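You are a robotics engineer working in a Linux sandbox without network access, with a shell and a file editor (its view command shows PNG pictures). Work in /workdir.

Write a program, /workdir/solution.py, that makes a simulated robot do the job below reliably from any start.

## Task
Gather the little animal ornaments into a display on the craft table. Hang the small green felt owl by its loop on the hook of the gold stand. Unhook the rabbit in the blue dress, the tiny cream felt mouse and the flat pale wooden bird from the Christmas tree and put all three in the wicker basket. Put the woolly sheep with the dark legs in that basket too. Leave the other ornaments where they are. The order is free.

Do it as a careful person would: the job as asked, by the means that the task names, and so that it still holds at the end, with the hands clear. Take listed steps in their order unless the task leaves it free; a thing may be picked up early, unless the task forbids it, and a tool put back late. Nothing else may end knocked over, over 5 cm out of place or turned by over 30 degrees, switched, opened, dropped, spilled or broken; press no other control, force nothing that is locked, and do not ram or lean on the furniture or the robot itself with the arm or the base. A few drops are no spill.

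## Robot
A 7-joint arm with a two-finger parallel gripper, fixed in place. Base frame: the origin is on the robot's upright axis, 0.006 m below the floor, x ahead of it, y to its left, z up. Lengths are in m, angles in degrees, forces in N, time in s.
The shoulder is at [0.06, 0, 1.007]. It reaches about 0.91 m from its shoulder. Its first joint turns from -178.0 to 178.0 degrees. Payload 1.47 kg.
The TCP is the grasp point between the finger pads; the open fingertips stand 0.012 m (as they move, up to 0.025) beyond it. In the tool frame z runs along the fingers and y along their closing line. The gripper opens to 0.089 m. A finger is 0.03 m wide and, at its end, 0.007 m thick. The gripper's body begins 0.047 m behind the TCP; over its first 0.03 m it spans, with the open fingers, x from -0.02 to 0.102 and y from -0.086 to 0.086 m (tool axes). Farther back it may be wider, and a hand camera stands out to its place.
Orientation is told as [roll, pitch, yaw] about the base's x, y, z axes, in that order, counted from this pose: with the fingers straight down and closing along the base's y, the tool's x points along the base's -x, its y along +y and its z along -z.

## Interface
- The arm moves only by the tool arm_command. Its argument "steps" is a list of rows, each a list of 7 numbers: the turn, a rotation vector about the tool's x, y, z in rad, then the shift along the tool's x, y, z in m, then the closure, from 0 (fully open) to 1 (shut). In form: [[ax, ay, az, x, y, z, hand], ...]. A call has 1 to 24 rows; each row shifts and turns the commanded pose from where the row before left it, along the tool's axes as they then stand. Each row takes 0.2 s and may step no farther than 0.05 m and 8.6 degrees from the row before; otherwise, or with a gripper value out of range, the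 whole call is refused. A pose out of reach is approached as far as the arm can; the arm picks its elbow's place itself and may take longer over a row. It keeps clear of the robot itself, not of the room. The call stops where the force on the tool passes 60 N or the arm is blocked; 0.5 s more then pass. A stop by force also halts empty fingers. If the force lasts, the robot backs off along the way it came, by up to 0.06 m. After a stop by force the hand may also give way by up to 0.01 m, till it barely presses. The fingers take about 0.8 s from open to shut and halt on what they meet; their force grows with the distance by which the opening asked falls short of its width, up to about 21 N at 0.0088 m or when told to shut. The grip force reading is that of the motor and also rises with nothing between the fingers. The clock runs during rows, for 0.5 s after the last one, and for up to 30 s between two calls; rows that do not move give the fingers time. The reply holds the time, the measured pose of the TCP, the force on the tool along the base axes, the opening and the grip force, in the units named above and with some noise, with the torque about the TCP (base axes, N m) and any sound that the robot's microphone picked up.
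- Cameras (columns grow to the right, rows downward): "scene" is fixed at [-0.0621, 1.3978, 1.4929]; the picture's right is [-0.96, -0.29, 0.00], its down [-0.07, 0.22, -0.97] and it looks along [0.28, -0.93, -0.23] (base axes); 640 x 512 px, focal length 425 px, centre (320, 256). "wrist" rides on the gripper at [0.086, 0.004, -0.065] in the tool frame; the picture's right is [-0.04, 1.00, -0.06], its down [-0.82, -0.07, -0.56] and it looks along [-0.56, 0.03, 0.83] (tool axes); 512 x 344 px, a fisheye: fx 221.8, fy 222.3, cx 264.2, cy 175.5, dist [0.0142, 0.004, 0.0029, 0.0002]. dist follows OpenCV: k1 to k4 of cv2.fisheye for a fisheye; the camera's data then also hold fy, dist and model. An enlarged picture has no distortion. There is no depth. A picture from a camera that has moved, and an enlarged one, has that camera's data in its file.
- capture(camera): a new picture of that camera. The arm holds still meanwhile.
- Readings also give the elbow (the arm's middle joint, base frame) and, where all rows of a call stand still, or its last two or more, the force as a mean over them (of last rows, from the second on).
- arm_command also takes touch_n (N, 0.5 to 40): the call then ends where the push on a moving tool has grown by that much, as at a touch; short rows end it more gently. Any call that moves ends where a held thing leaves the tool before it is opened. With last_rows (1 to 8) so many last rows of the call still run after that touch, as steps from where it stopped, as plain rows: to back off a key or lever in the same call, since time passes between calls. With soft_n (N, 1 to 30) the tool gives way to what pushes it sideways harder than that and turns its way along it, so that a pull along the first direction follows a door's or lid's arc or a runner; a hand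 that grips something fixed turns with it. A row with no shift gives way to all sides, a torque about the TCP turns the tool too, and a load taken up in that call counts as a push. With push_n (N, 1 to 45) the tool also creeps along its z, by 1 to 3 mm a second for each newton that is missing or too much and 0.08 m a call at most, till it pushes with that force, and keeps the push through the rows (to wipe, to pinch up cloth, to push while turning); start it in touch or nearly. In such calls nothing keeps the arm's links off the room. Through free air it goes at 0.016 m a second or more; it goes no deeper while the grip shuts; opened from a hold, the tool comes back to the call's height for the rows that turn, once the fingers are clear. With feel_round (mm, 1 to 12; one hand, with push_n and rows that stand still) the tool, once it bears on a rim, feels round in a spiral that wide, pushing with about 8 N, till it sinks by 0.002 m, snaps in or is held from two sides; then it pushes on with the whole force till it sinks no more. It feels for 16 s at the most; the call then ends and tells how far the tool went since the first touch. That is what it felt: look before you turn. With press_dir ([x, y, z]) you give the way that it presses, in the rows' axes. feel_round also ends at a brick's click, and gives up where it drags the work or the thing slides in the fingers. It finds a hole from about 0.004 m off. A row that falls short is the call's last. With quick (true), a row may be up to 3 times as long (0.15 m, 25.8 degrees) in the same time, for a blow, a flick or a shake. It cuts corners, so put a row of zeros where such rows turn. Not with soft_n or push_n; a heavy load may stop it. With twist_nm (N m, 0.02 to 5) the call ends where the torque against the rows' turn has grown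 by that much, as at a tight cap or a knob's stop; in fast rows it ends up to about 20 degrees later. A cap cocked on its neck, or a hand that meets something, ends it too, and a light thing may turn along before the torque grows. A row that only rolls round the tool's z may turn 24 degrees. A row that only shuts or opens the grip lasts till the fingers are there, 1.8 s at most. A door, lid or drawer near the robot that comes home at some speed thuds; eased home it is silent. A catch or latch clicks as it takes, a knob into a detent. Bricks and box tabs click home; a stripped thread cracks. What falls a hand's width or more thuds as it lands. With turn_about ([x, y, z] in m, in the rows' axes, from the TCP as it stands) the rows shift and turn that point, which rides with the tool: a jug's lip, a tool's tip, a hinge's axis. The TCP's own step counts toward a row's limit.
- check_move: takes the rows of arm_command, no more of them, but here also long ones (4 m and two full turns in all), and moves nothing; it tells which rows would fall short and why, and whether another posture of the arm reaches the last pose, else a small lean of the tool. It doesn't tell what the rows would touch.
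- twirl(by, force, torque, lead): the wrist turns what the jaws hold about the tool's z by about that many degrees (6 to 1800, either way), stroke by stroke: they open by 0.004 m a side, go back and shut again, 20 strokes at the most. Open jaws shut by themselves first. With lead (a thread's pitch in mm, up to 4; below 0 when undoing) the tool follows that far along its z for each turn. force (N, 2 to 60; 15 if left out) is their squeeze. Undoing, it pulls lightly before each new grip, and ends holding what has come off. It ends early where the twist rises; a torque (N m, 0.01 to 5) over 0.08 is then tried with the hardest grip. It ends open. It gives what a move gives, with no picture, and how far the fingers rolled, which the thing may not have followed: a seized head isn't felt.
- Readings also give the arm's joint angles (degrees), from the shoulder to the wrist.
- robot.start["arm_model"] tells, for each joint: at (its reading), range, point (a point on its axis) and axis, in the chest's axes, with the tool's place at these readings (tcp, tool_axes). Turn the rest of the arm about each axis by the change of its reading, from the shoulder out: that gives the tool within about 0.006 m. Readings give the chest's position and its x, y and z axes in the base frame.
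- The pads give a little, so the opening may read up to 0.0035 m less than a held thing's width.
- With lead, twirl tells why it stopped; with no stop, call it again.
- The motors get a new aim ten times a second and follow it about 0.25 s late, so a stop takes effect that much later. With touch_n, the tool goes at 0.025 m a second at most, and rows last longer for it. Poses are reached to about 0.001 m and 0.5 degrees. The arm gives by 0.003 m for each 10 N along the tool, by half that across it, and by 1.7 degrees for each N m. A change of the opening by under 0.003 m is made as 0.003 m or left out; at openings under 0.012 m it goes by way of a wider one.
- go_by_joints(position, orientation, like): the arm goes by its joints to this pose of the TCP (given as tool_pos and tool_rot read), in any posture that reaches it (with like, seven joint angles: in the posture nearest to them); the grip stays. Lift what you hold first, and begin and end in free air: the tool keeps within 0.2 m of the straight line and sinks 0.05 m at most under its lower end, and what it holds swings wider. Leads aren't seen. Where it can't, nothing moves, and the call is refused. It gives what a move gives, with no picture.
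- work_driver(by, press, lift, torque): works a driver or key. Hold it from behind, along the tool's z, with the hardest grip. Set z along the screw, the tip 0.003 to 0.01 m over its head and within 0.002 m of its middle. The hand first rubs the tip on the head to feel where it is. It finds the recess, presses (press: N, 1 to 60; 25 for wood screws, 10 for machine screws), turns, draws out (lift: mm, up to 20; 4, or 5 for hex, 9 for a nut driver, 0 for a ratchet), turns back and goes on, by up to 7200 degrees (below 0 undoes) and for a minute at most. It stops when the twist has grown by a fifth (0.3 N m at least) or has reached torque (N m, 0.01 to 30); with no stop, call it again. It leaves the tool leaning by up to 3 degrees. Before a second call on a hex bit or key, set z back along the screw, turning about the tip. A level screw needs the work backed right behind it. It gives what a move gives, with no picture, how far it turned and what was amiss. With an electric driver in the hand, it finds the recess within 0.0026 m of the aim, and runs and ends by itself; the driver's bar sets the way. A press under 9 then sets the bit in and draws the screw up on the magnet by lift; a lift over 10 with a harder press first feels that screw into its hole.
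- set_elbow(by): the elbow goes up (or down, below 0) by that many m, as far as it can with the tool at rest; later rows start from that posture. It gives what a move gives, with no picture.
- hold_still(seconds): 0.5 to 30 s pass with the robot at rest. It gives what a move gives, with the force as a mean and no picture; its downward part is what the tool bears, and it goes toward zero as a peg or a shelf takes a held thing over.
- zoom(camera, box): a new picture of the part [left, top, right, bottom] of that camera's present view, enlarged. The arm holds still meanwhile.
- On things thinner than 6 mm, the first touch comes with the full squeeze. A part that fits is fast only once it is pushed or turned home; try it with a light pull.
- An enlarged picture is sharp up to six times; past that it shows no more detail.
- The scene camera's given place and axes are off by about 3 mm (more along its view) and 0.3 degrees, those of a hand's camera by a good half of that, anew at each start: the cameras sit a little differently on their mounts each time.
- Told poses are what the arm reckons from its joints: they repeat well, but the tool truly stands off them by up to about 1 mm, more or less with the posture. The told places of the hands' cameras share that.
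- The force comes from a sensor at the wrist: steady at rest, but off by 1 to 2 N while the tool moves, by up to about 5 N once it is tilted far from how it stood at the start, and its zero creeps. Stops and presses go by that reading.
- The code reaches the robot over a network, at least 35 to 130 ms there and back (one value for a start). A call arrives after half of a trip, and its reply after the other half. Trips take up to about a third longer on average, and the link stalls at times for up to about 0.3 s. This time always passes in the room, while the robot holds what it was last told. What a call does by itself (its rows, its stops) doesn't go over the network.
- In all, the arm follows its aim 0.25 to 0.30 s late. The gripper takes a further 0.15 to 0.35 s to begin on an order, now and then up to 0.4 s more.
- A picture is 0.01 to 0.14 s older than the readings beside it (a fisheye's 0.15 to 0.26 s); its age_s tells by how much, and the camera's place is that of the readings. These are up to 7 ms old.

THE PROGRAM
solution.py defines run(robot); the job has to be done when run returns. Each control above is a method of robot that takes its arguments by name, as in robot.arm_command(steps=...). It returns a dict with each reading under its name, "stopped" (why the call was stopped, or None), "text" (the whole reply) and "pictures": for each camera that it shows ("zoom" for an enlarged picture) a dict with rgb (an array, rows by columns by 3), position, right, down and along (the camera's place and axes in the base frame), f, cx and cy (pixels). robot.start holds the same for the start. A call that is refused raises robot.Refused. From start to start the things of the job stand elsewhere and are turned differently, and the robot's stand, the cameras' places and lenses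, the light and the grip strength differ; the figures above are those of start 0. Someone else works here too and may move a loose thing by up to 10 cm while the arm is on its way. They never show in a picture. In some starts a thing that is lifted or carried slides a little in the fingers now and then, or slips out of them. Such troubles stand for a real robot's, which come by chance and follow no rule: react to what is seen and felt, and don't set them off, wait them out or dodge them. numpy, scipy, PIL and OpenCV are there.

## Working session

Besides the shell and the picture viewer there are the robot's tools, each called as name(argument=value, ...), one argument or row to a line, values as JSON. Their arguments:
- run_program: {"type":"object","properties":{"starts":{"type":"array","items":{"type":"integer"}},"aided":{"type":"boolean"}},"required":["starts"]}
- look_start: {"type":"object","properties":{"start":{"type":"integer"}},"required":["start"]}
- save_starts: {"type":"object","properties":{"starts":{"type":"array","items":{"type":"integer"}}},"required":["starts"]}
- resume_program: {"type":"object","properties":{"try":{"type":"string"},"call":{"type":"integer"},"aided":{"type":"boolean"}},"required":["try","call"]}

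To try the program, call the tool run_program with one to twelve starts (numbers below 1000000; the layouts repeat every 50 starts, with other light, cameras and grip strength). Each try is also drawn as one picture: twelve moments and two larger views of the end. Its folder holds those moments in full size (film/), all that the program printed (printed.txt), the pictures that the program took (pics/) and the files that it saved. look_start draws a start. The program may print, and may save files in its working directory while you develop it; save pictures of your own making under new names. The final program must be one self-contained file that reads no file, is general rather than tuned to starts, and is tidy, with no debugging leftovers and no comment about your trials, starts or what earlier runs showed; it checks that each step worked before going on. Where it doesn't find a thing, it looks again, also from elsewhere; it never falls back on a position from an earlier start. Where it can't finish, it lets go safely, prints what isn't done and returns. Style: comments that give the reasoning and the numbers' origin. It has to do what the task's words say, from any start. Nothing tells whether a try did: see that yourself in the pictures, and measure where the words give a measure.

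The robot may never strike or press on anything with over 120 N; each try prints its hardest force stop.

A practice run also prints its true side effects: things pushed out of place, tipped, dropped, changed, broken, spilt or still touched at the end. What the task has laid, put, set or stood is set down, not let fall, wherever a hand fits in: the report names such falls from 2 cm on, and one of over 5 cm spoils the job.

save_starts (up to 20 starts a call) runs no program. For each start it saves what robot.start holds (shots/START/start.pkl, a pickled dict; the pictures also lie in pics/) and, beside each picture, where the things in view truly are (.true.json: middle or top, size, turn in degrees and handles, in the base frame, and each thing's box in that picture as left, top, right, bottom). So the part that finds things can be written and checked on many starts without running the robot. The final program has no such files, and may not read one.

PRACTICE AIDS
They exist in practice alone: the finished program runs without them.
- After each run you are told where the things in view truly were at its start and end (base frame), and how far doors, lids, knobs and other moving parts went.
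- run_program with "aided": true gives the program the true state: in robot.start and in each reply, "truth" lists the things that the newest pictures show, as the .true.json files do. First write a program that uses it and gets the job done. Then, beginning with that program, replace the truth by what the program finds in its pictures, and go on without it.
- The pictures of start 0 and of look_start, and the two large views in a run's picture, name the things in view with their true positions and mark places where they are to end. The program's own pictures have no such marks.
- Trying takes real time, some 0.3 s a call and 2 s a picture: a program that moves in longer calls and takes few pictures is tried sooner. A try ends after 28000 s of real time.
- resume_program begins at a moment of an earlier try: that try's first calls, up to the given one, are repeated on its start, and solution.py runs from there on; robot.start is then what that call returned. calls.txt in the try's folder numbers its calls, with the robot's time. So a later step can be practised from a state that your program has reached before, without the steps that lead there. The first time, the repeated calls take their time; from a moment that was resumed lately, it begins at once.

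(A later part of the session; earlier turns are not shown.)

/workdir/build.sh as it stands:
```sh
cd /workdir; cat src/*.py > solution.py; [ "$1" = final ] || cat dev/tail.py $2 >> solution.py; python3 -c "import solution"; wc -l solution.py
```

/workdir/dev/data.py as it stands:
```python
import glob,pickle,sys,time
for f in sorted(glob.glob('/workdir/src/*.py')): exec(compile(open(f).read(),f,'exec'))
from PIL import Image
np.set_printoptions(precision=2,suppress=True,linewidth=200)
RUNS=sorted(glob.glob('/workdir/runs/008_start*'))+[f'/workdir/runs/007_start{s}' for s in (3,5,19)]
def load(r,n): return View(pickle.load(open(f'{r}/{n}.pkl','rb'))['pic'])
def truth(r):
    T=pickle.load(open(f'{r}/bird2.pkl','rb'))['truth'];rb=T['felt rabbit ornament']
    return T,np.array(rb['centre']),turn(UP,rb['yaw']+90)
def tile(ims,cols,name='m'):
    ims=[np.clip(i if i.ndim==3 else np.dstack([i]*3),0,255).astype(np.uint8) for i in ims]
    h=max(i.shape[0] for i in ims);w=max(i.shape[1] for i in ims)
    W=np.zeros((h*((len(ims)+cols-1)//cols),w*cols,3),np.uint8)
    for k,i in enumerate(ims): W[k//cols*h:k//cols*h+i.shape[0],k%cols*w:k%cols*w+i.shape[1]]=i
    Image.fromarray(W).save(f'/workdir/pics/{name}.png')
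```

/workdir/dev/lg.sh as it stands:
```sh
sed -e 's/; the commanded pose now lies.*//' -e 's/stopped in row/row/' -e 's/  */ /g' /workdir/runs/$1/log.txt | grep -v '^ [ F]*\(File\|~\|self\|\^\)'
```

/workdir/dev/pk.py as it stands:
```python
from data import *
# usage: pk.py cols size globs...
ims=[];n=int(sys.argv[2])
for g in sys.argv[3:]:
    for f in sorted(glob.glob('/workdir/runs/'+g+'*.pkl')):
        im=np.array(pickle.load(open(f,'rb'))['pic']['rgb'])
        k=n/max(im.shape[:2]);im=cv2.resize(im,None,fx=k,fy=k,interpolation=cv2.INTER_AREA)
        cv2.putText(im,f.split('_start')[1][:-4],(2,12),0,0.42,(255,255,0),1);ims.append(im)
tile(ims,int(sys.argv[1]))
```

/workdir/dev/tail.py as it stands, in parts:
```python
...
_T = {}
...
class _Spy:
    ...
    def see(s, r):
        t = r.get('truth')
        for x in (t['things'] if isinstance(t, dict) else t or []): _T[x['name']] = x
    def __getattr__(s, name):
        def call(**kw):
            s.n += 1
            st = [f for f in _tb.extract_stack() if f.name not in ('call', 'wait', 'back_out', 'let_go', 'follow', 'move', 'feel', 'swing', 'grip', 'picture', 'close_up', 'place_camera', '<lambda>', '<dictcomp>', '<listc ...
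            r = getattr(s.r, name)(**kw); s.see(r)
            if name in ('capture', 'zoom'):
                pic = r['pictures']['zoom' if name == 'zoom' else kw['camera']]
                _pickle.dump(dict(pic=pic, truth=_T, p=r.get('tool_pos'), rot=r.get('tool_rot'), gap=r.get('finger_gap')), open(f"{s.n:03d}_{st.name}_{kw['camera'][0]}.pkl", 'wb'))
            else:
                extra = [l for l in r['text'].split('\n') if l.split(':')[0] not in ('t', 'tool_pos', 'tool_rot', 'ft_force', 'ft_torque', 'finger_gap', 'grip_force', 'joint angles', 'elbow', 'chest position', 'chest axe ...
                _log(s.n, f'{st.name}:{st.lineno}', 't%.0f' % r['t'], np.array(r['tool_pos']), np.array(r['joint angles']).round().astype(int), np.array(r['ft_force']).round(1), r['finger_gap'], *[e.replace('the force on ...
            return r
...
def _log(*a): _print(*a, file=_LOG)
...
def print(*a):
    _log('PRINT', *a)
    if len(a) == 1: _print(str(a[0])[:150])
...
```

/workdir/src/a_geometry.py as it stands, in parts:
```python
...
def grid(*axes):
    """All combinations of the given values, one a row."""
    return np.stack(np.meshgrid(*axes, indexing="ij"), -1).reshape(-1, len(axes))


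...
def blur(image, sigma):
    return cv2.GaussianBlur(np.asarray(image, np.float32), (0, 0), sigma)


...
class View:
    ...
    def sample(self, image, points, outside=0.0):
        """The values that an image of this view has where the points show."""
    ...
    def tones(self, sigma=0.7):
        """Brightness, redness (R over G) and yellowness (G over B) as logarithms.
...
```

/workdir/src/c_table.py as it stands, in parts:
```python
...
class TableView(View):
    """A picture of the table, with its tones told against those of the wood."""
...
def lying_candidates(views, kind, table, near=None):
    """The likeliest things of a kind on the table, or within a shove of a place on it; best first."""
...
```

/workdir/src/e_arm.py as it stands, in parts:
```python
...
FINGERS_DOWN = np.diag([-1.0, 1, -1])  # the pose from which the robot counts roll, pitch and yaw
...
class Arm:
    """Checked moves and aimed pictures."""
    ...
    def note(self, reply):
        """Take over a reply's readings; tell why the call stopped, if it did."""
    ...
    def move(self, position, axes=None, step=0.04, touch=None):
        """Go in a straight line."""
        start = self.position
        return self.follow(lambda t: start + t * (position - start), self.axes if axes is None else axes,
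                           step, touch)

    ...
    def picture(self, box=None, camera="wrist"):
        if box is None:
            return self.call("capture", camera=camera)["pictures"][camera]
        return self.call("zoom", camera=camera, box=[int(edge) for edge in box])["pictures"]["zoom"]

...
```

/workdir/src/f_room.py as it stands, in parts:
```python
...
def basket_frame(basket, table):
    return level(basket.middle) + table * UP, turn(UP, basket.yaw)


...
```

```bash
cd /workdir && sh dev/lg.sh 019_start60 | awk '/owl\/4/{c++} c>=1' | head -42 | cut -c1-180; for s in 64 53 2; do sh dev/lg.sh 019_start$s | grep -E 'PRINT|Loop|TOUCH|heard|left the' | cut -c1-160; done
```

```text
 FIT Lying owl/4 likeness=0.65 middle=[0.396 0.599 0.777] yaw=498.83 origin=[0.377 0.616 0.777]
 FIT Lying owl/4 likeness=0.64 middle=[0.352 0.489 0.777] yaw=231.08 origin=[0.337 0.47 0.777]
155 look_at_animal:951 t305 [0.309 0.571 0.915] [ 62 21 5 105 -7 37 11] [ 0. -0.2 0. ] 0.0888
157 look_at_animal:951 t307 [0.403 0.52 0.915] [ 54 21 3 105 0 37 -5] [0.1 0.5 0. ] 0.0888
 FIT Lying owl/2 likeness=0.75 middle=[0.394 0.596 0.788] yaw=320.07 origin=[0.413 0.58 0.788]
 FIT Lying owl/2 likeness=0.21 middle=[0.426 0.712 0.79 ] yaw=313.91 origin=[0.443 0.694 0.79 ]
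 FIT Lying fit:owl/2 likeness=0.75 middle=[0.394 0.597 0.789] yaw=319.03 origin=[0.413 0.58 0.789]
 FIT Loop lying_loop knot=[0.412 0.581 0.787] seen=[0.469 0.515]
 FIT Loop lying_loop knot=[0.375 0.613 0.78 ] seen=[0.239 0.028]
159 pick_up:1003 t312 [0.394 0.597 0.916] [ 67 50 -12 53 10 78 98] [-0.3 0.1 0.1] 0.058
 FIT Lying fit:owl/1 likeness=0.75 middle=[0.396 0.592 0.789] yaw=321.88 origin=[0.416 0.576 0.789]
161 pick_up:1008 t316 [0.394 0.597 0.844] [ 67 52 -12 61 10 68 97] [ 0. -0.1 -0.1] 0.058
162 pick_up:1010 t319 [0.394 0.597 0.788] [ 67 55 -11 64 10 61 97] [-0.3 0. 0.7] 0.058 row 13: TOUCH
163 pick_up:1014 t320 [0.394 0.596 0.794] [ 67 55 -11 64 10 62 97] [-0.1 0.1 -0.2] 0.058
164 take:712 t322 [0.394 0.597 0.794] [ 67 55 -11 64 10 62 97] [-0.1 0. 0.9] 0.0157
165 take:713 t323 [0.394 0.597 0.794] [ 67 55 -11 64 10 62 97] [-0.1 0. 1. ] 0.0157
166 pick_up:1017 t325 [0.395 0.596 0.844] [ 67 52 -11 61 10 68 97] [-0.2 0. -0.1] 0.0157
167 pick_up:1017 t326 [0.394 0.596 0.916] [ 66 49 -11 53 9 78 98] [-0.1 0.1 -0.3] 0.0157
168 hang_owl:1143 t330 [0.395 0.597 0.975] [58 45 6 52 -4 80 2] [ 0. 0.2 -0.2] 0.0157
169 straighten:729 t331 [0.396 0.596 0.975] [60 45 2 52 -2 80 1] [ 0. 0.2 -0.4] 0.0157
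170 look_at_stand:982 t333 [0.45 0.52 1.123] [ 50 4 3 106 7 25 -9] [0.1 0.3 0.1] 0.0157
172 look_at_stand:982 t335 [0.375 0.568 1.172] [ 56 3 6 100 -6 32 8] [ 0.3 0.4 -0.1] 0.0 row 3: the held thing left the tool; the commanded pose is now the measured one
PRINT The owl: it slipped from the fingers.
173 to_table:904 t338 [0.158 0.409 1.22 ] [ 61 -4 14 79 1 105 -1] [-0.2 0.1 -0.1] 0.0 heard: thud
174 straighten:729 t339 [0.159 0.409 1.219] [ 77 -4 0 79 0 105 0] [-0.2 0. 0.2] 0.0
 FIT Lying owl/4 likeness=0.65 middle=[0.396 0.599 0.777] yaw=498.35 origin=[0.377 0.616 0.777]
 FIT Lying owl/4 likeness=0.64 middle=[0.352 0.489 0.778] yaw=232.17 origin=[0.337 0.469 0.778]
175 look_at_animal:951 t344 [0.308 0.573 0.914] [ 69 21 -2 105 -2 37 8] [-0.1 0. -0.2] 0.0888
177 look_at_animal:951 t346 [0.404 0.519 0.915] [ 60 20 -5 105 5 36 -8] [-0.1 0.2 -0.2] 0.0888
 FIT Lying owl/2 likeness=0.32 middle=[0.394 0.453 0.77 ] yaw=312.76 origin=[0.411 0.435 0.77 ]
 FIT Lying owl/2 likeness=0.2 middle=[0.428 0.708 0.793] yaw=314.45 origin=[0.446 0.69 0.793]
 FIT Lying fit:owl/2 likeness=0.33 middle=[0.396 0.449 0.764] yaw=314.51 origin=[0.414 0.431 0.764]
179 look_at_animal:951 t349 [0.266 0.466 0.914] [ 69 1 -2 132 -4 30 11] [ 0. 0.2 -0.3] 0.0888
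181 look_at_animal:951 t350 [0.358 0.409 0.915] [ 61 0 -8 132 4 30 -9] [-0.5 0.3 0.2] 0.0888
 FIT Lying owl/2 likeness=0.42 middle=[0.32 0.394 0.784] yaw=331.91 origin=[0.342 0.382 0.784]
 FIT Lying owl/2 likeness=0.18 middle=[0.458 0.566 0.783] yaw=319.72 origin=[0.477 0.55 0.783]
 FIT Lying fit:owl/2 likeness=0.44 middle=[0.318 0.399 0.791] yaw=328.86 origin=[0.339 0.386 0.791]
183 to_table:904 t353 [0.157 0.412 1.219] [ 69 -3 8 78 0 105 0] [ 0.2 0.9 -0.2] 0.0888
184 straighten:729 t354 [0.157 0.412 1.219] [ 69 -3 8 78 0 105 0] [-0.2 0. 0. ] 0.0888
185 survey_table:929 t356 [-0.113 0.437 1.249] [ 89 -20 16 101 9 68 -6] [-0.1 0.7 -0.3] 0.0888
187 survey_table:929 t358 [-0.009 0.343 1.15 ] [ 87 -48 9 136 11 62 -10] [-0.1 0.8 -0.2] 0.0888
189 survey_table:929 t360 [0.088 0.47 1.25 ] [ 75 -19 8 101 4 68 -3] [0. 0.7 0.1] 0.0888
 FIT Loop lying_loop knot=[ 0.448 -0.013 0.768] seen=[0.708 0.802]
 FIT Loop lying_loop knot=[0.459 0.017 0.77 ] seen=[0.274 0.227]
24 pick_up:1010 t41 [0.45 0.004 0.769] [ 11 8 -10 146 4 26 85] [-0.4 0. 1.1] 0.078 row 13: TOUCH
34 lay_in_basket:1031 t64 [0.547 0.288 0.795] [ 45 24 -15 127 -17 7 36] [ 0.2 0.6 -0.6] 0.0315 row 21: TOUCH
PRINT taken sheep 18 120
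81 lay_in_basket:1031 t141 [0.53 0.323 0.79 ] [ 36 25 -3 123 -37 12 57] [ 0.1 0.3 -0.7] 0.0124 row 22: TOUCH
PRINT taken mouse 105 146
114 lay_in_basket:1031 t220 [0.549 0.235 0.8 ] [ 33 27 -8 111 6 43 -80] [-0.2 -0.2 -0.2] 0.0048 row 20: TOUCH
PRINT taken bird 144 163
147 lay_in_basket:1031 t287 [0.489 0.323 0.791] [ 39 22 -1 123 -12 25 38] [ 0.1 -0.2 0.4] 0.0232 row 21: TOUCH
PRINT taken rabbit 167 360
 FIT Loop lying_loop knot=[0.568 0.006 0.768] seen=[0.604 0.6 ]
 FIT Loop lying_loop knot=[0.565 0.056 0.762] seen=[0.243 0.116]
162 pick_up:1010 t315 [0.569 0.032 0.774] [ 8 24 -5 120 4 36 96] [-0.3 -0.2 0.2] 0.058 row 12: TOUCH
PRINT scene [ 0.001 0.001 -0.005] 0.8596804141998291
 FIT Loop measured knot=[0.822 0.073 1.041] seen=[0.627 0.933]
 FIT Loop measured knot=[0.807 0.023 1.031] seen=[0.639 0.912]
PRINT threaded [0.003 0. 0.003] [-0. -0.002 0. ] 0.842231035232544
 FIT Loop hang_owl knot=[0.807 0.026 1.023] seen=[0.747 0.872]
PRINT All five animals are in their places.
 FIT Loop lying_loop knot=[ 0.41 -0.024 0.781] seen=[0.776 0.804]
 FIT Loop lying_loop knot=[0.42 0.007 0.771] seen=[0.347 0.159]
24 pick_up:1010 t41 [ 0.411 -0.003 0.777] [ 10 1 -11 154 0 26 84] [-4.5 -1. 13.7] 0.0725 row 13: TOUCH
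25 pick_up:1014 t42 [ 0.41 -0.003 0.785] [ 10 -1 -11 154 0 27 85] [-0.1 -0.3 -0.1] 0.078 row 1: the held thing left the tool; the commanded pose is now the meas
36 lay_in_basket:1031 t65 [0.466 0.331 0.804] [ 48 17 -10 135 -27 5 39] [ 1.2 -1. 0.1] 0.0269 row 20: TOUCH
PRINT taken sheep 175 293
83 lay_in_basket:1031 t140 [0.444 0.366 0.799] [ 34 19 6 131 -47 9 57] [ 0.9 -1. 0. ] 0.0124 row 22: TOUCH
PRINT taken mouse 308 333
116 lay_in_basket:1031 t219 [0.486 0.285 0.804] [ 28 21 6 118 -3 41 -79] [-0.4 0. 0. ] 0.0048 row 21: TOUCH
PRINT taken bird 305 359
139 draw:1130 t260 [ 0.263 -0.555 1.559] [ 54 -49 -60 53 -35 47 -21] [-1. -4.5 1.7] 0.0248 row 2: TOUCH
141 draw:1130 t262 [ 0.257 -0.553 1.561] [ 54 -49 -59 53 -35 47 -21] [-1.6 -4.6 1.8] 0.0248 row 3: TOUCH
153 lay_in_basket:1031 t292 [0.441 0.285 0.799] [ 30 12 7 138 -11 19 22] [ 0. -0.4 -0.1] 0.0265 row 22: TOUCH
PRINT taken rabbit 383 550
 FIT Loop lying_loop knot=[0.523 0.013 0.776] seen=[0.624 0.669]
 FIT Loop lying_loop knot=[0.524 0.063 0.764] seen=[0.225 0.04 ]
168 pick_up:1010 t321 [0.523 0.038 0.781] [ -2 17 7 130 -4 33 98] [-0.7 0.1 1.2] 0.058 row 13: TOUCH
PRINT scene [-0.006 -0.002 0.007] 0.810421884059906
 FIT Loop measured knot=[0.703 0.114 1.047] seen=[0.678 0.574]
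 FIT Loop measured knot=[0.717 0.066 1.038] seen=[0.754 0.863]
PRINT threaded [0.001 0. 0.002] [ 0.002 -0.003 0.002] 0.821725606918335
 FIT Loop hang_owl knot=[0.717 0.07 1.027] seen=[0.659 0.824]
PRINT All five animals are in their places.
 FIT Loop lying_loop knot=[0.333 0.211 0.777] seen=[0.565 0.789]
 FIT Loop lying_loop knot=[0.318 0.242 0.778] seen=[0.363 0.256]
24 pick_up:1010 t40 [0.321 0.226 0.784] [ 25 -2 16 155 1 27 83] [ 0. -0.3 0.9] 0.0779 row 11: TOUCH
34 lay_in_basket:1031 t60 [0.154 0.473 0.81 ] [ 66 10 10 146 -17 0 13] [-0.2 -0.1 -0.3] 0.0284 row 21: TOUCH
PRINT taken sheep 14 120
81 lay_in_basket:1031 t130 [0.188 0.454 0.805] [ 60 10 13 148 -4 -2 -2] [0. 0.8 0.5] 0.0125 row 22: TOUCH
PRINT taken mouse 117 160
114 lay_in_basket:1031 t202 [0.218 0.449 0.815] [ 80 14 -10 127 4 39 -100] [ 0.2 -0.2 0.8] 0.005 row 20: TOUCH
PRINT taken bird 151 167
147 lay_in_basket:1031 t269 [0.178 0.415 0.804] [ 44 5 29 147 -5 16 -1] [ 0. -0.1 0.7] 0.0195 row 22: TOUCH
PRINT taken rabbit 165 349
 FIT Loop lying_loop knot=[0.394 0.314 0.786] seen=[0.5 0.529]
 FIT Loop lying_loop knot=[0.36 0.352 0.783] seen=[0.18 0.081]
162 pick_up:1010 t298 [0.376 0.333 0.789] [ 15 18 31 131 -16 35 106] [-0.2 -0.4 0.7] 0.0578 row 13: TOUCH
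PRINT scene [ 0.004 -0.001 0.007] 0.892553448677063
 FIT Loop measured knot=[0.475 0.549 1.06 ] seen=[0.676 0.881]
 FIT Loop measured knot=[0.496 0.507 1.048] seen=[0.493 0.92 ]
PRINT threaded [-0.001 0.001 0.002] [ 0.002 -0.003 -0. ] 0.925906240940094
190 hang_owl:1207 t334 [0.487 0.496 1.012] [ 77 38 -21 120 29 -64 0] [-0.7 -0.2 -0.4] 0.0155 row 3: TOUCH
 FIT Loop hang_owl knot=[0.496 0.507 1.041] seen=[0.65 0.861]
PRINT All five animals are in their places.
```

```bash
cd /workdir/dev && python3 pk.py 4 450 '019_start60/171' '019_start60/160' '019_start64/*look_at_stand' '019_start53/*look_at_basket' ; python3 - <<'E'
from data import *
for f in ['019_start60/171','019_start64/*look_at_stand','019_start53/*look_at_stand','019_start2/*look_at_stand','019_start2/*views_w']:
  for g in sorted(glob.glob('/workdir/runs/'+f+'*.pkl')):
    d=pickle.load(open(g,'rb'));R=Rotation.from_euler('xyz',d['rot'],degrees=True).as_matrix()@FINGERS_DOWN
    print(g[14:],R.T@(np.array(d['truth']['felt owl ornament']['centre'])-d['p'])*1000,d['gap'])
E
```

```text
Traceback (most recent call last):
  File "<stdin>", line 4, in <module>
  File "scipy/spatial/transform/_rotation.pyx", line 1428, in scipy.spatial.transform._rotation.Rotation.from_euler
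  File "scipy/spatial/transform/_rotation.pyx", line 541, in scipy.spatial.transform._rotation._format_angles
ValueError: Expected `angles` to be at most 2-dimensional with width equal to number of axes specified, got () for shape
```

View /workdir/pics/m.png

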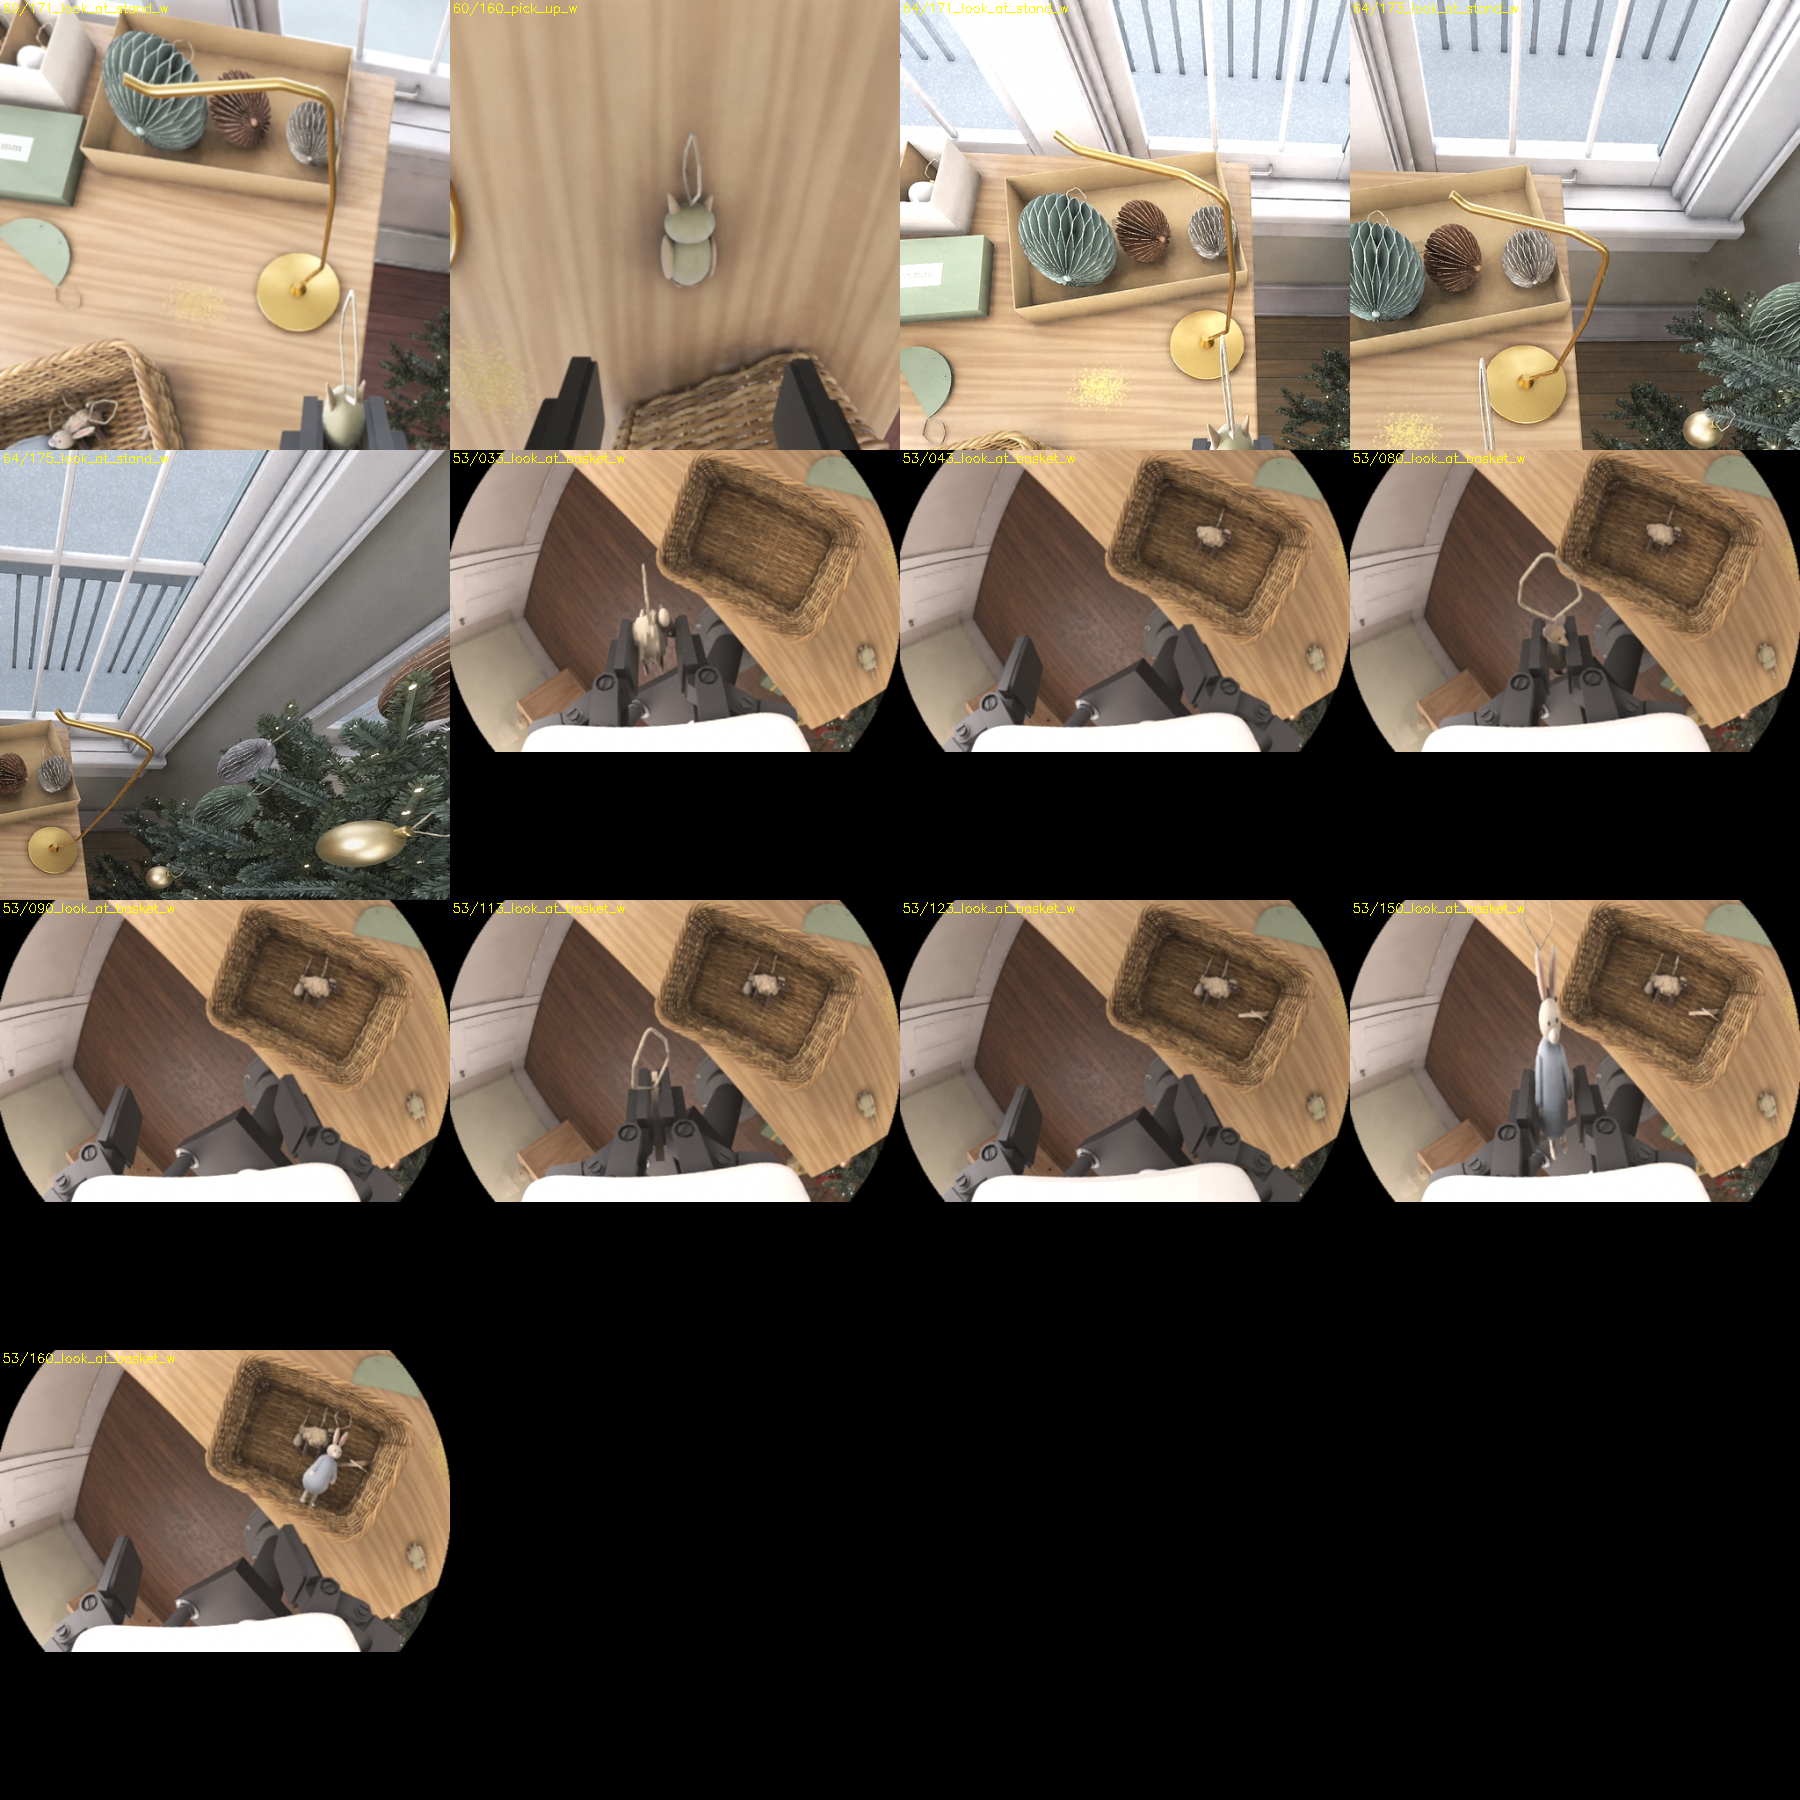

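```bash
cd /workdir && python3 - <<'E'
s=open('dev/tail.py').read()
s=s.replace("p=r.get('tool_pos'), rot=r.get('tool_rot'), gap=r.get('finger_gap')","p=s.last['tool_pos'], rot=s.last['tool_rot'], gap=s.last['finger_gap']")
s=s.replace("        t = r.get('truth')\n","        t = r.get('truth')\n        if r.get('tool_pos') is not None: s.last = r\n")
s=s.replace("r['finger_gap'], *[e","r['finger_gap'], r['grip_force'], *[e")
open('dev/tail.py','w').write(s)
E
cat > dev/x2.py <<'E'

def print(*a): _log('PRINT', *a)
def _run(robot):
    arm = Arm.__new__(Arm); arm.robot = robot; arm.closure = 1.0; arm.carrying = False; arm.note(robot.start)
    def st(tag):
        arm.picture(); t = _T['felt owl ornament']
        print(tag, arm.axes.T @ (np.array(t['centre']) - arm.position) * 1000, t['centre'], t['yaw'], t.get('tilt'))
    st('begin')
    a, b = arm.position.copy(), np.array([0.375, 0.568, 1.172])
    for k in range(6):
        arm.move(b if k % 2 == 0 else a); st(k)
        if arm.gap < 0.003: break
E
sh build.sh dev dev/x2.py
```

```text
1342 solution.py
```

resume_program(
  try="019_start60",
  call=170,
  aided=true,
)

```text
start 60: the program ran to its end; ended at 337 s after 5 calls; force stops 0; side effects: none; picture: runs/020_start60/film.png
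truly, at the start (base frame, m): felt owl ornament middle [0.407, 0.582, 0.78], turned 54.0 degrees; display stand hook top [0.491, 0.744, 1.069], turned -114.0 degrees; wicker basket middle [0.181, 0.68, 0.816], turned -14.0 degrees; felt rabbit ornament middle [0.656, 0.003, 1.597], turned -40.0 degrees; felt mouse ornament middle [0.626, 0.079, 1.525], turned -40.0 degrees; felt sheep ornament middle [0.352, 0.474, 0.779], turned 54.0 degrees; large lace bow middle [0.511, -0.051, 1.133], turned -40.0 degrees; large ribbon bow middle [0.54, -0.128, 1.246], turned -40.0 degrees; pink paper honeycomb drop middle [0.577, -0.117, 1.071], turned -40.0 degrees; knitted skate ornament middle [0.608, -0.17, 1.332], turned -40.0 degrees; white paper honeycomb drop middle [0.569, -0.229, 1.056], turned -40.0 degrees; large bead garland middle [0.733, -0.123, 1.23]
truly, at the end (base frame, m): felt owl ornament middle [0.322, 0.625, 0.78], turned 12.0 degrees; display stand hook top [0.491, 0.744, 1.069], turned -114.0 degrees; wooden bird ornament middle [0.28, 0.661, 0.805], turned -141.0 degrees; wicker basket middle [0.185, 0.68, 0.816], turned -13.0 degrees; felt rabbit ornament middle [0.171, 0.702, 0.798], turned -88.0 degrees; felt mouse ornament middle [0.174, 0.706, 0.788], turned 145.0 degrees; felt sheep ornament middle [0.207, 0.717, 0.787], turned -176.0 degrees; bauble middle [0.733, 0.455, 1.05], turned -40.0 degrees; ornament display stand middle [0.525, 0.729, 0.922], turned -114.0 degrees
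truly, parts that move: right table drawer slides from 0 (shut) to 320 (open) mm: 0 at the start, 0 to 0 on the way, 0 at the end; green fold-out ornament cover turns from 0 (shut) to 355 (open) degrees: -0 at the start, -0 to -0 on the way, -0 at the end
```

```bash
cd /workdir && sh dev/lg.sh 020_start60 | cut -c1-200
```

```text
PRINT begin [17.181 1.093 13.769] [0.463, 0.538, 1.125] 172.0 39
2 _run:1341 t334 [0.374 0.568 1.171] [ 56 4 6 100 -7 32 9] [0.2 0.5 0. ] 0.0 20.8 heard: thud, thud row 3: the held thing left the tool; the commanded pose is now the measured one
3 _run:1341 t336 [0.374 0.568 1.171] [ 56 4 6 100 -7 32 8] [ 0.3 0.4 -0.1] 0.0 21.1
4 _run:1341 t337 [0.376 0.568 1.173] [56 4 6 99 -6 32 8] [0.2 0.2 0. ] 0.0 21.2
PRINT 0 [-263.162 -75.706 291.821] [0.322, 0.625, 0.78] 12.0 84
```

```bash
cd /workdir/dev && cat > t_floor.py <<'E'
from data import *
ims=[]
for r in sorted(glob.glob('/workdir/runs/'+sys.argv[1])):
    fs=sorted(glob.glob(r+'/*look_at_basket*.pkl'))
    for f in (fs[0],fs[5],fs[-1]):
        d=pickle.load(open(f,'rb'));t=d['truth']['wicker basket'];table=t['foot_top_z'][0];v=TableView(d['pic'])
        b=lying_candidates([v],'basket',table,np.array(t['centre']))[0]
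        xs,ys=np.arange(-.12,.121,.002),np.arange(-.085,.086,.002)
        o,R=basket_frame(b,table);P=(o+grid(xs,ys,[0.018])@R.T).reshape(len(xs),len(ys),3)
        T=v.sample(blur(v.tones(),1.5),P);T-=np.median(T[15:-15,12:-12],(0,1))
        for im in (v.sample(v.rgb,P),T[...,0]*250+60,(T[...,0]-2*T[...,2]-T[...,1])*150+60): ims.append(cv2.resize(im,None,fx=2,fy=2))
tile(ims,9)
E
python3 t_floor.py '019_*'
```

```text
(no output)
```

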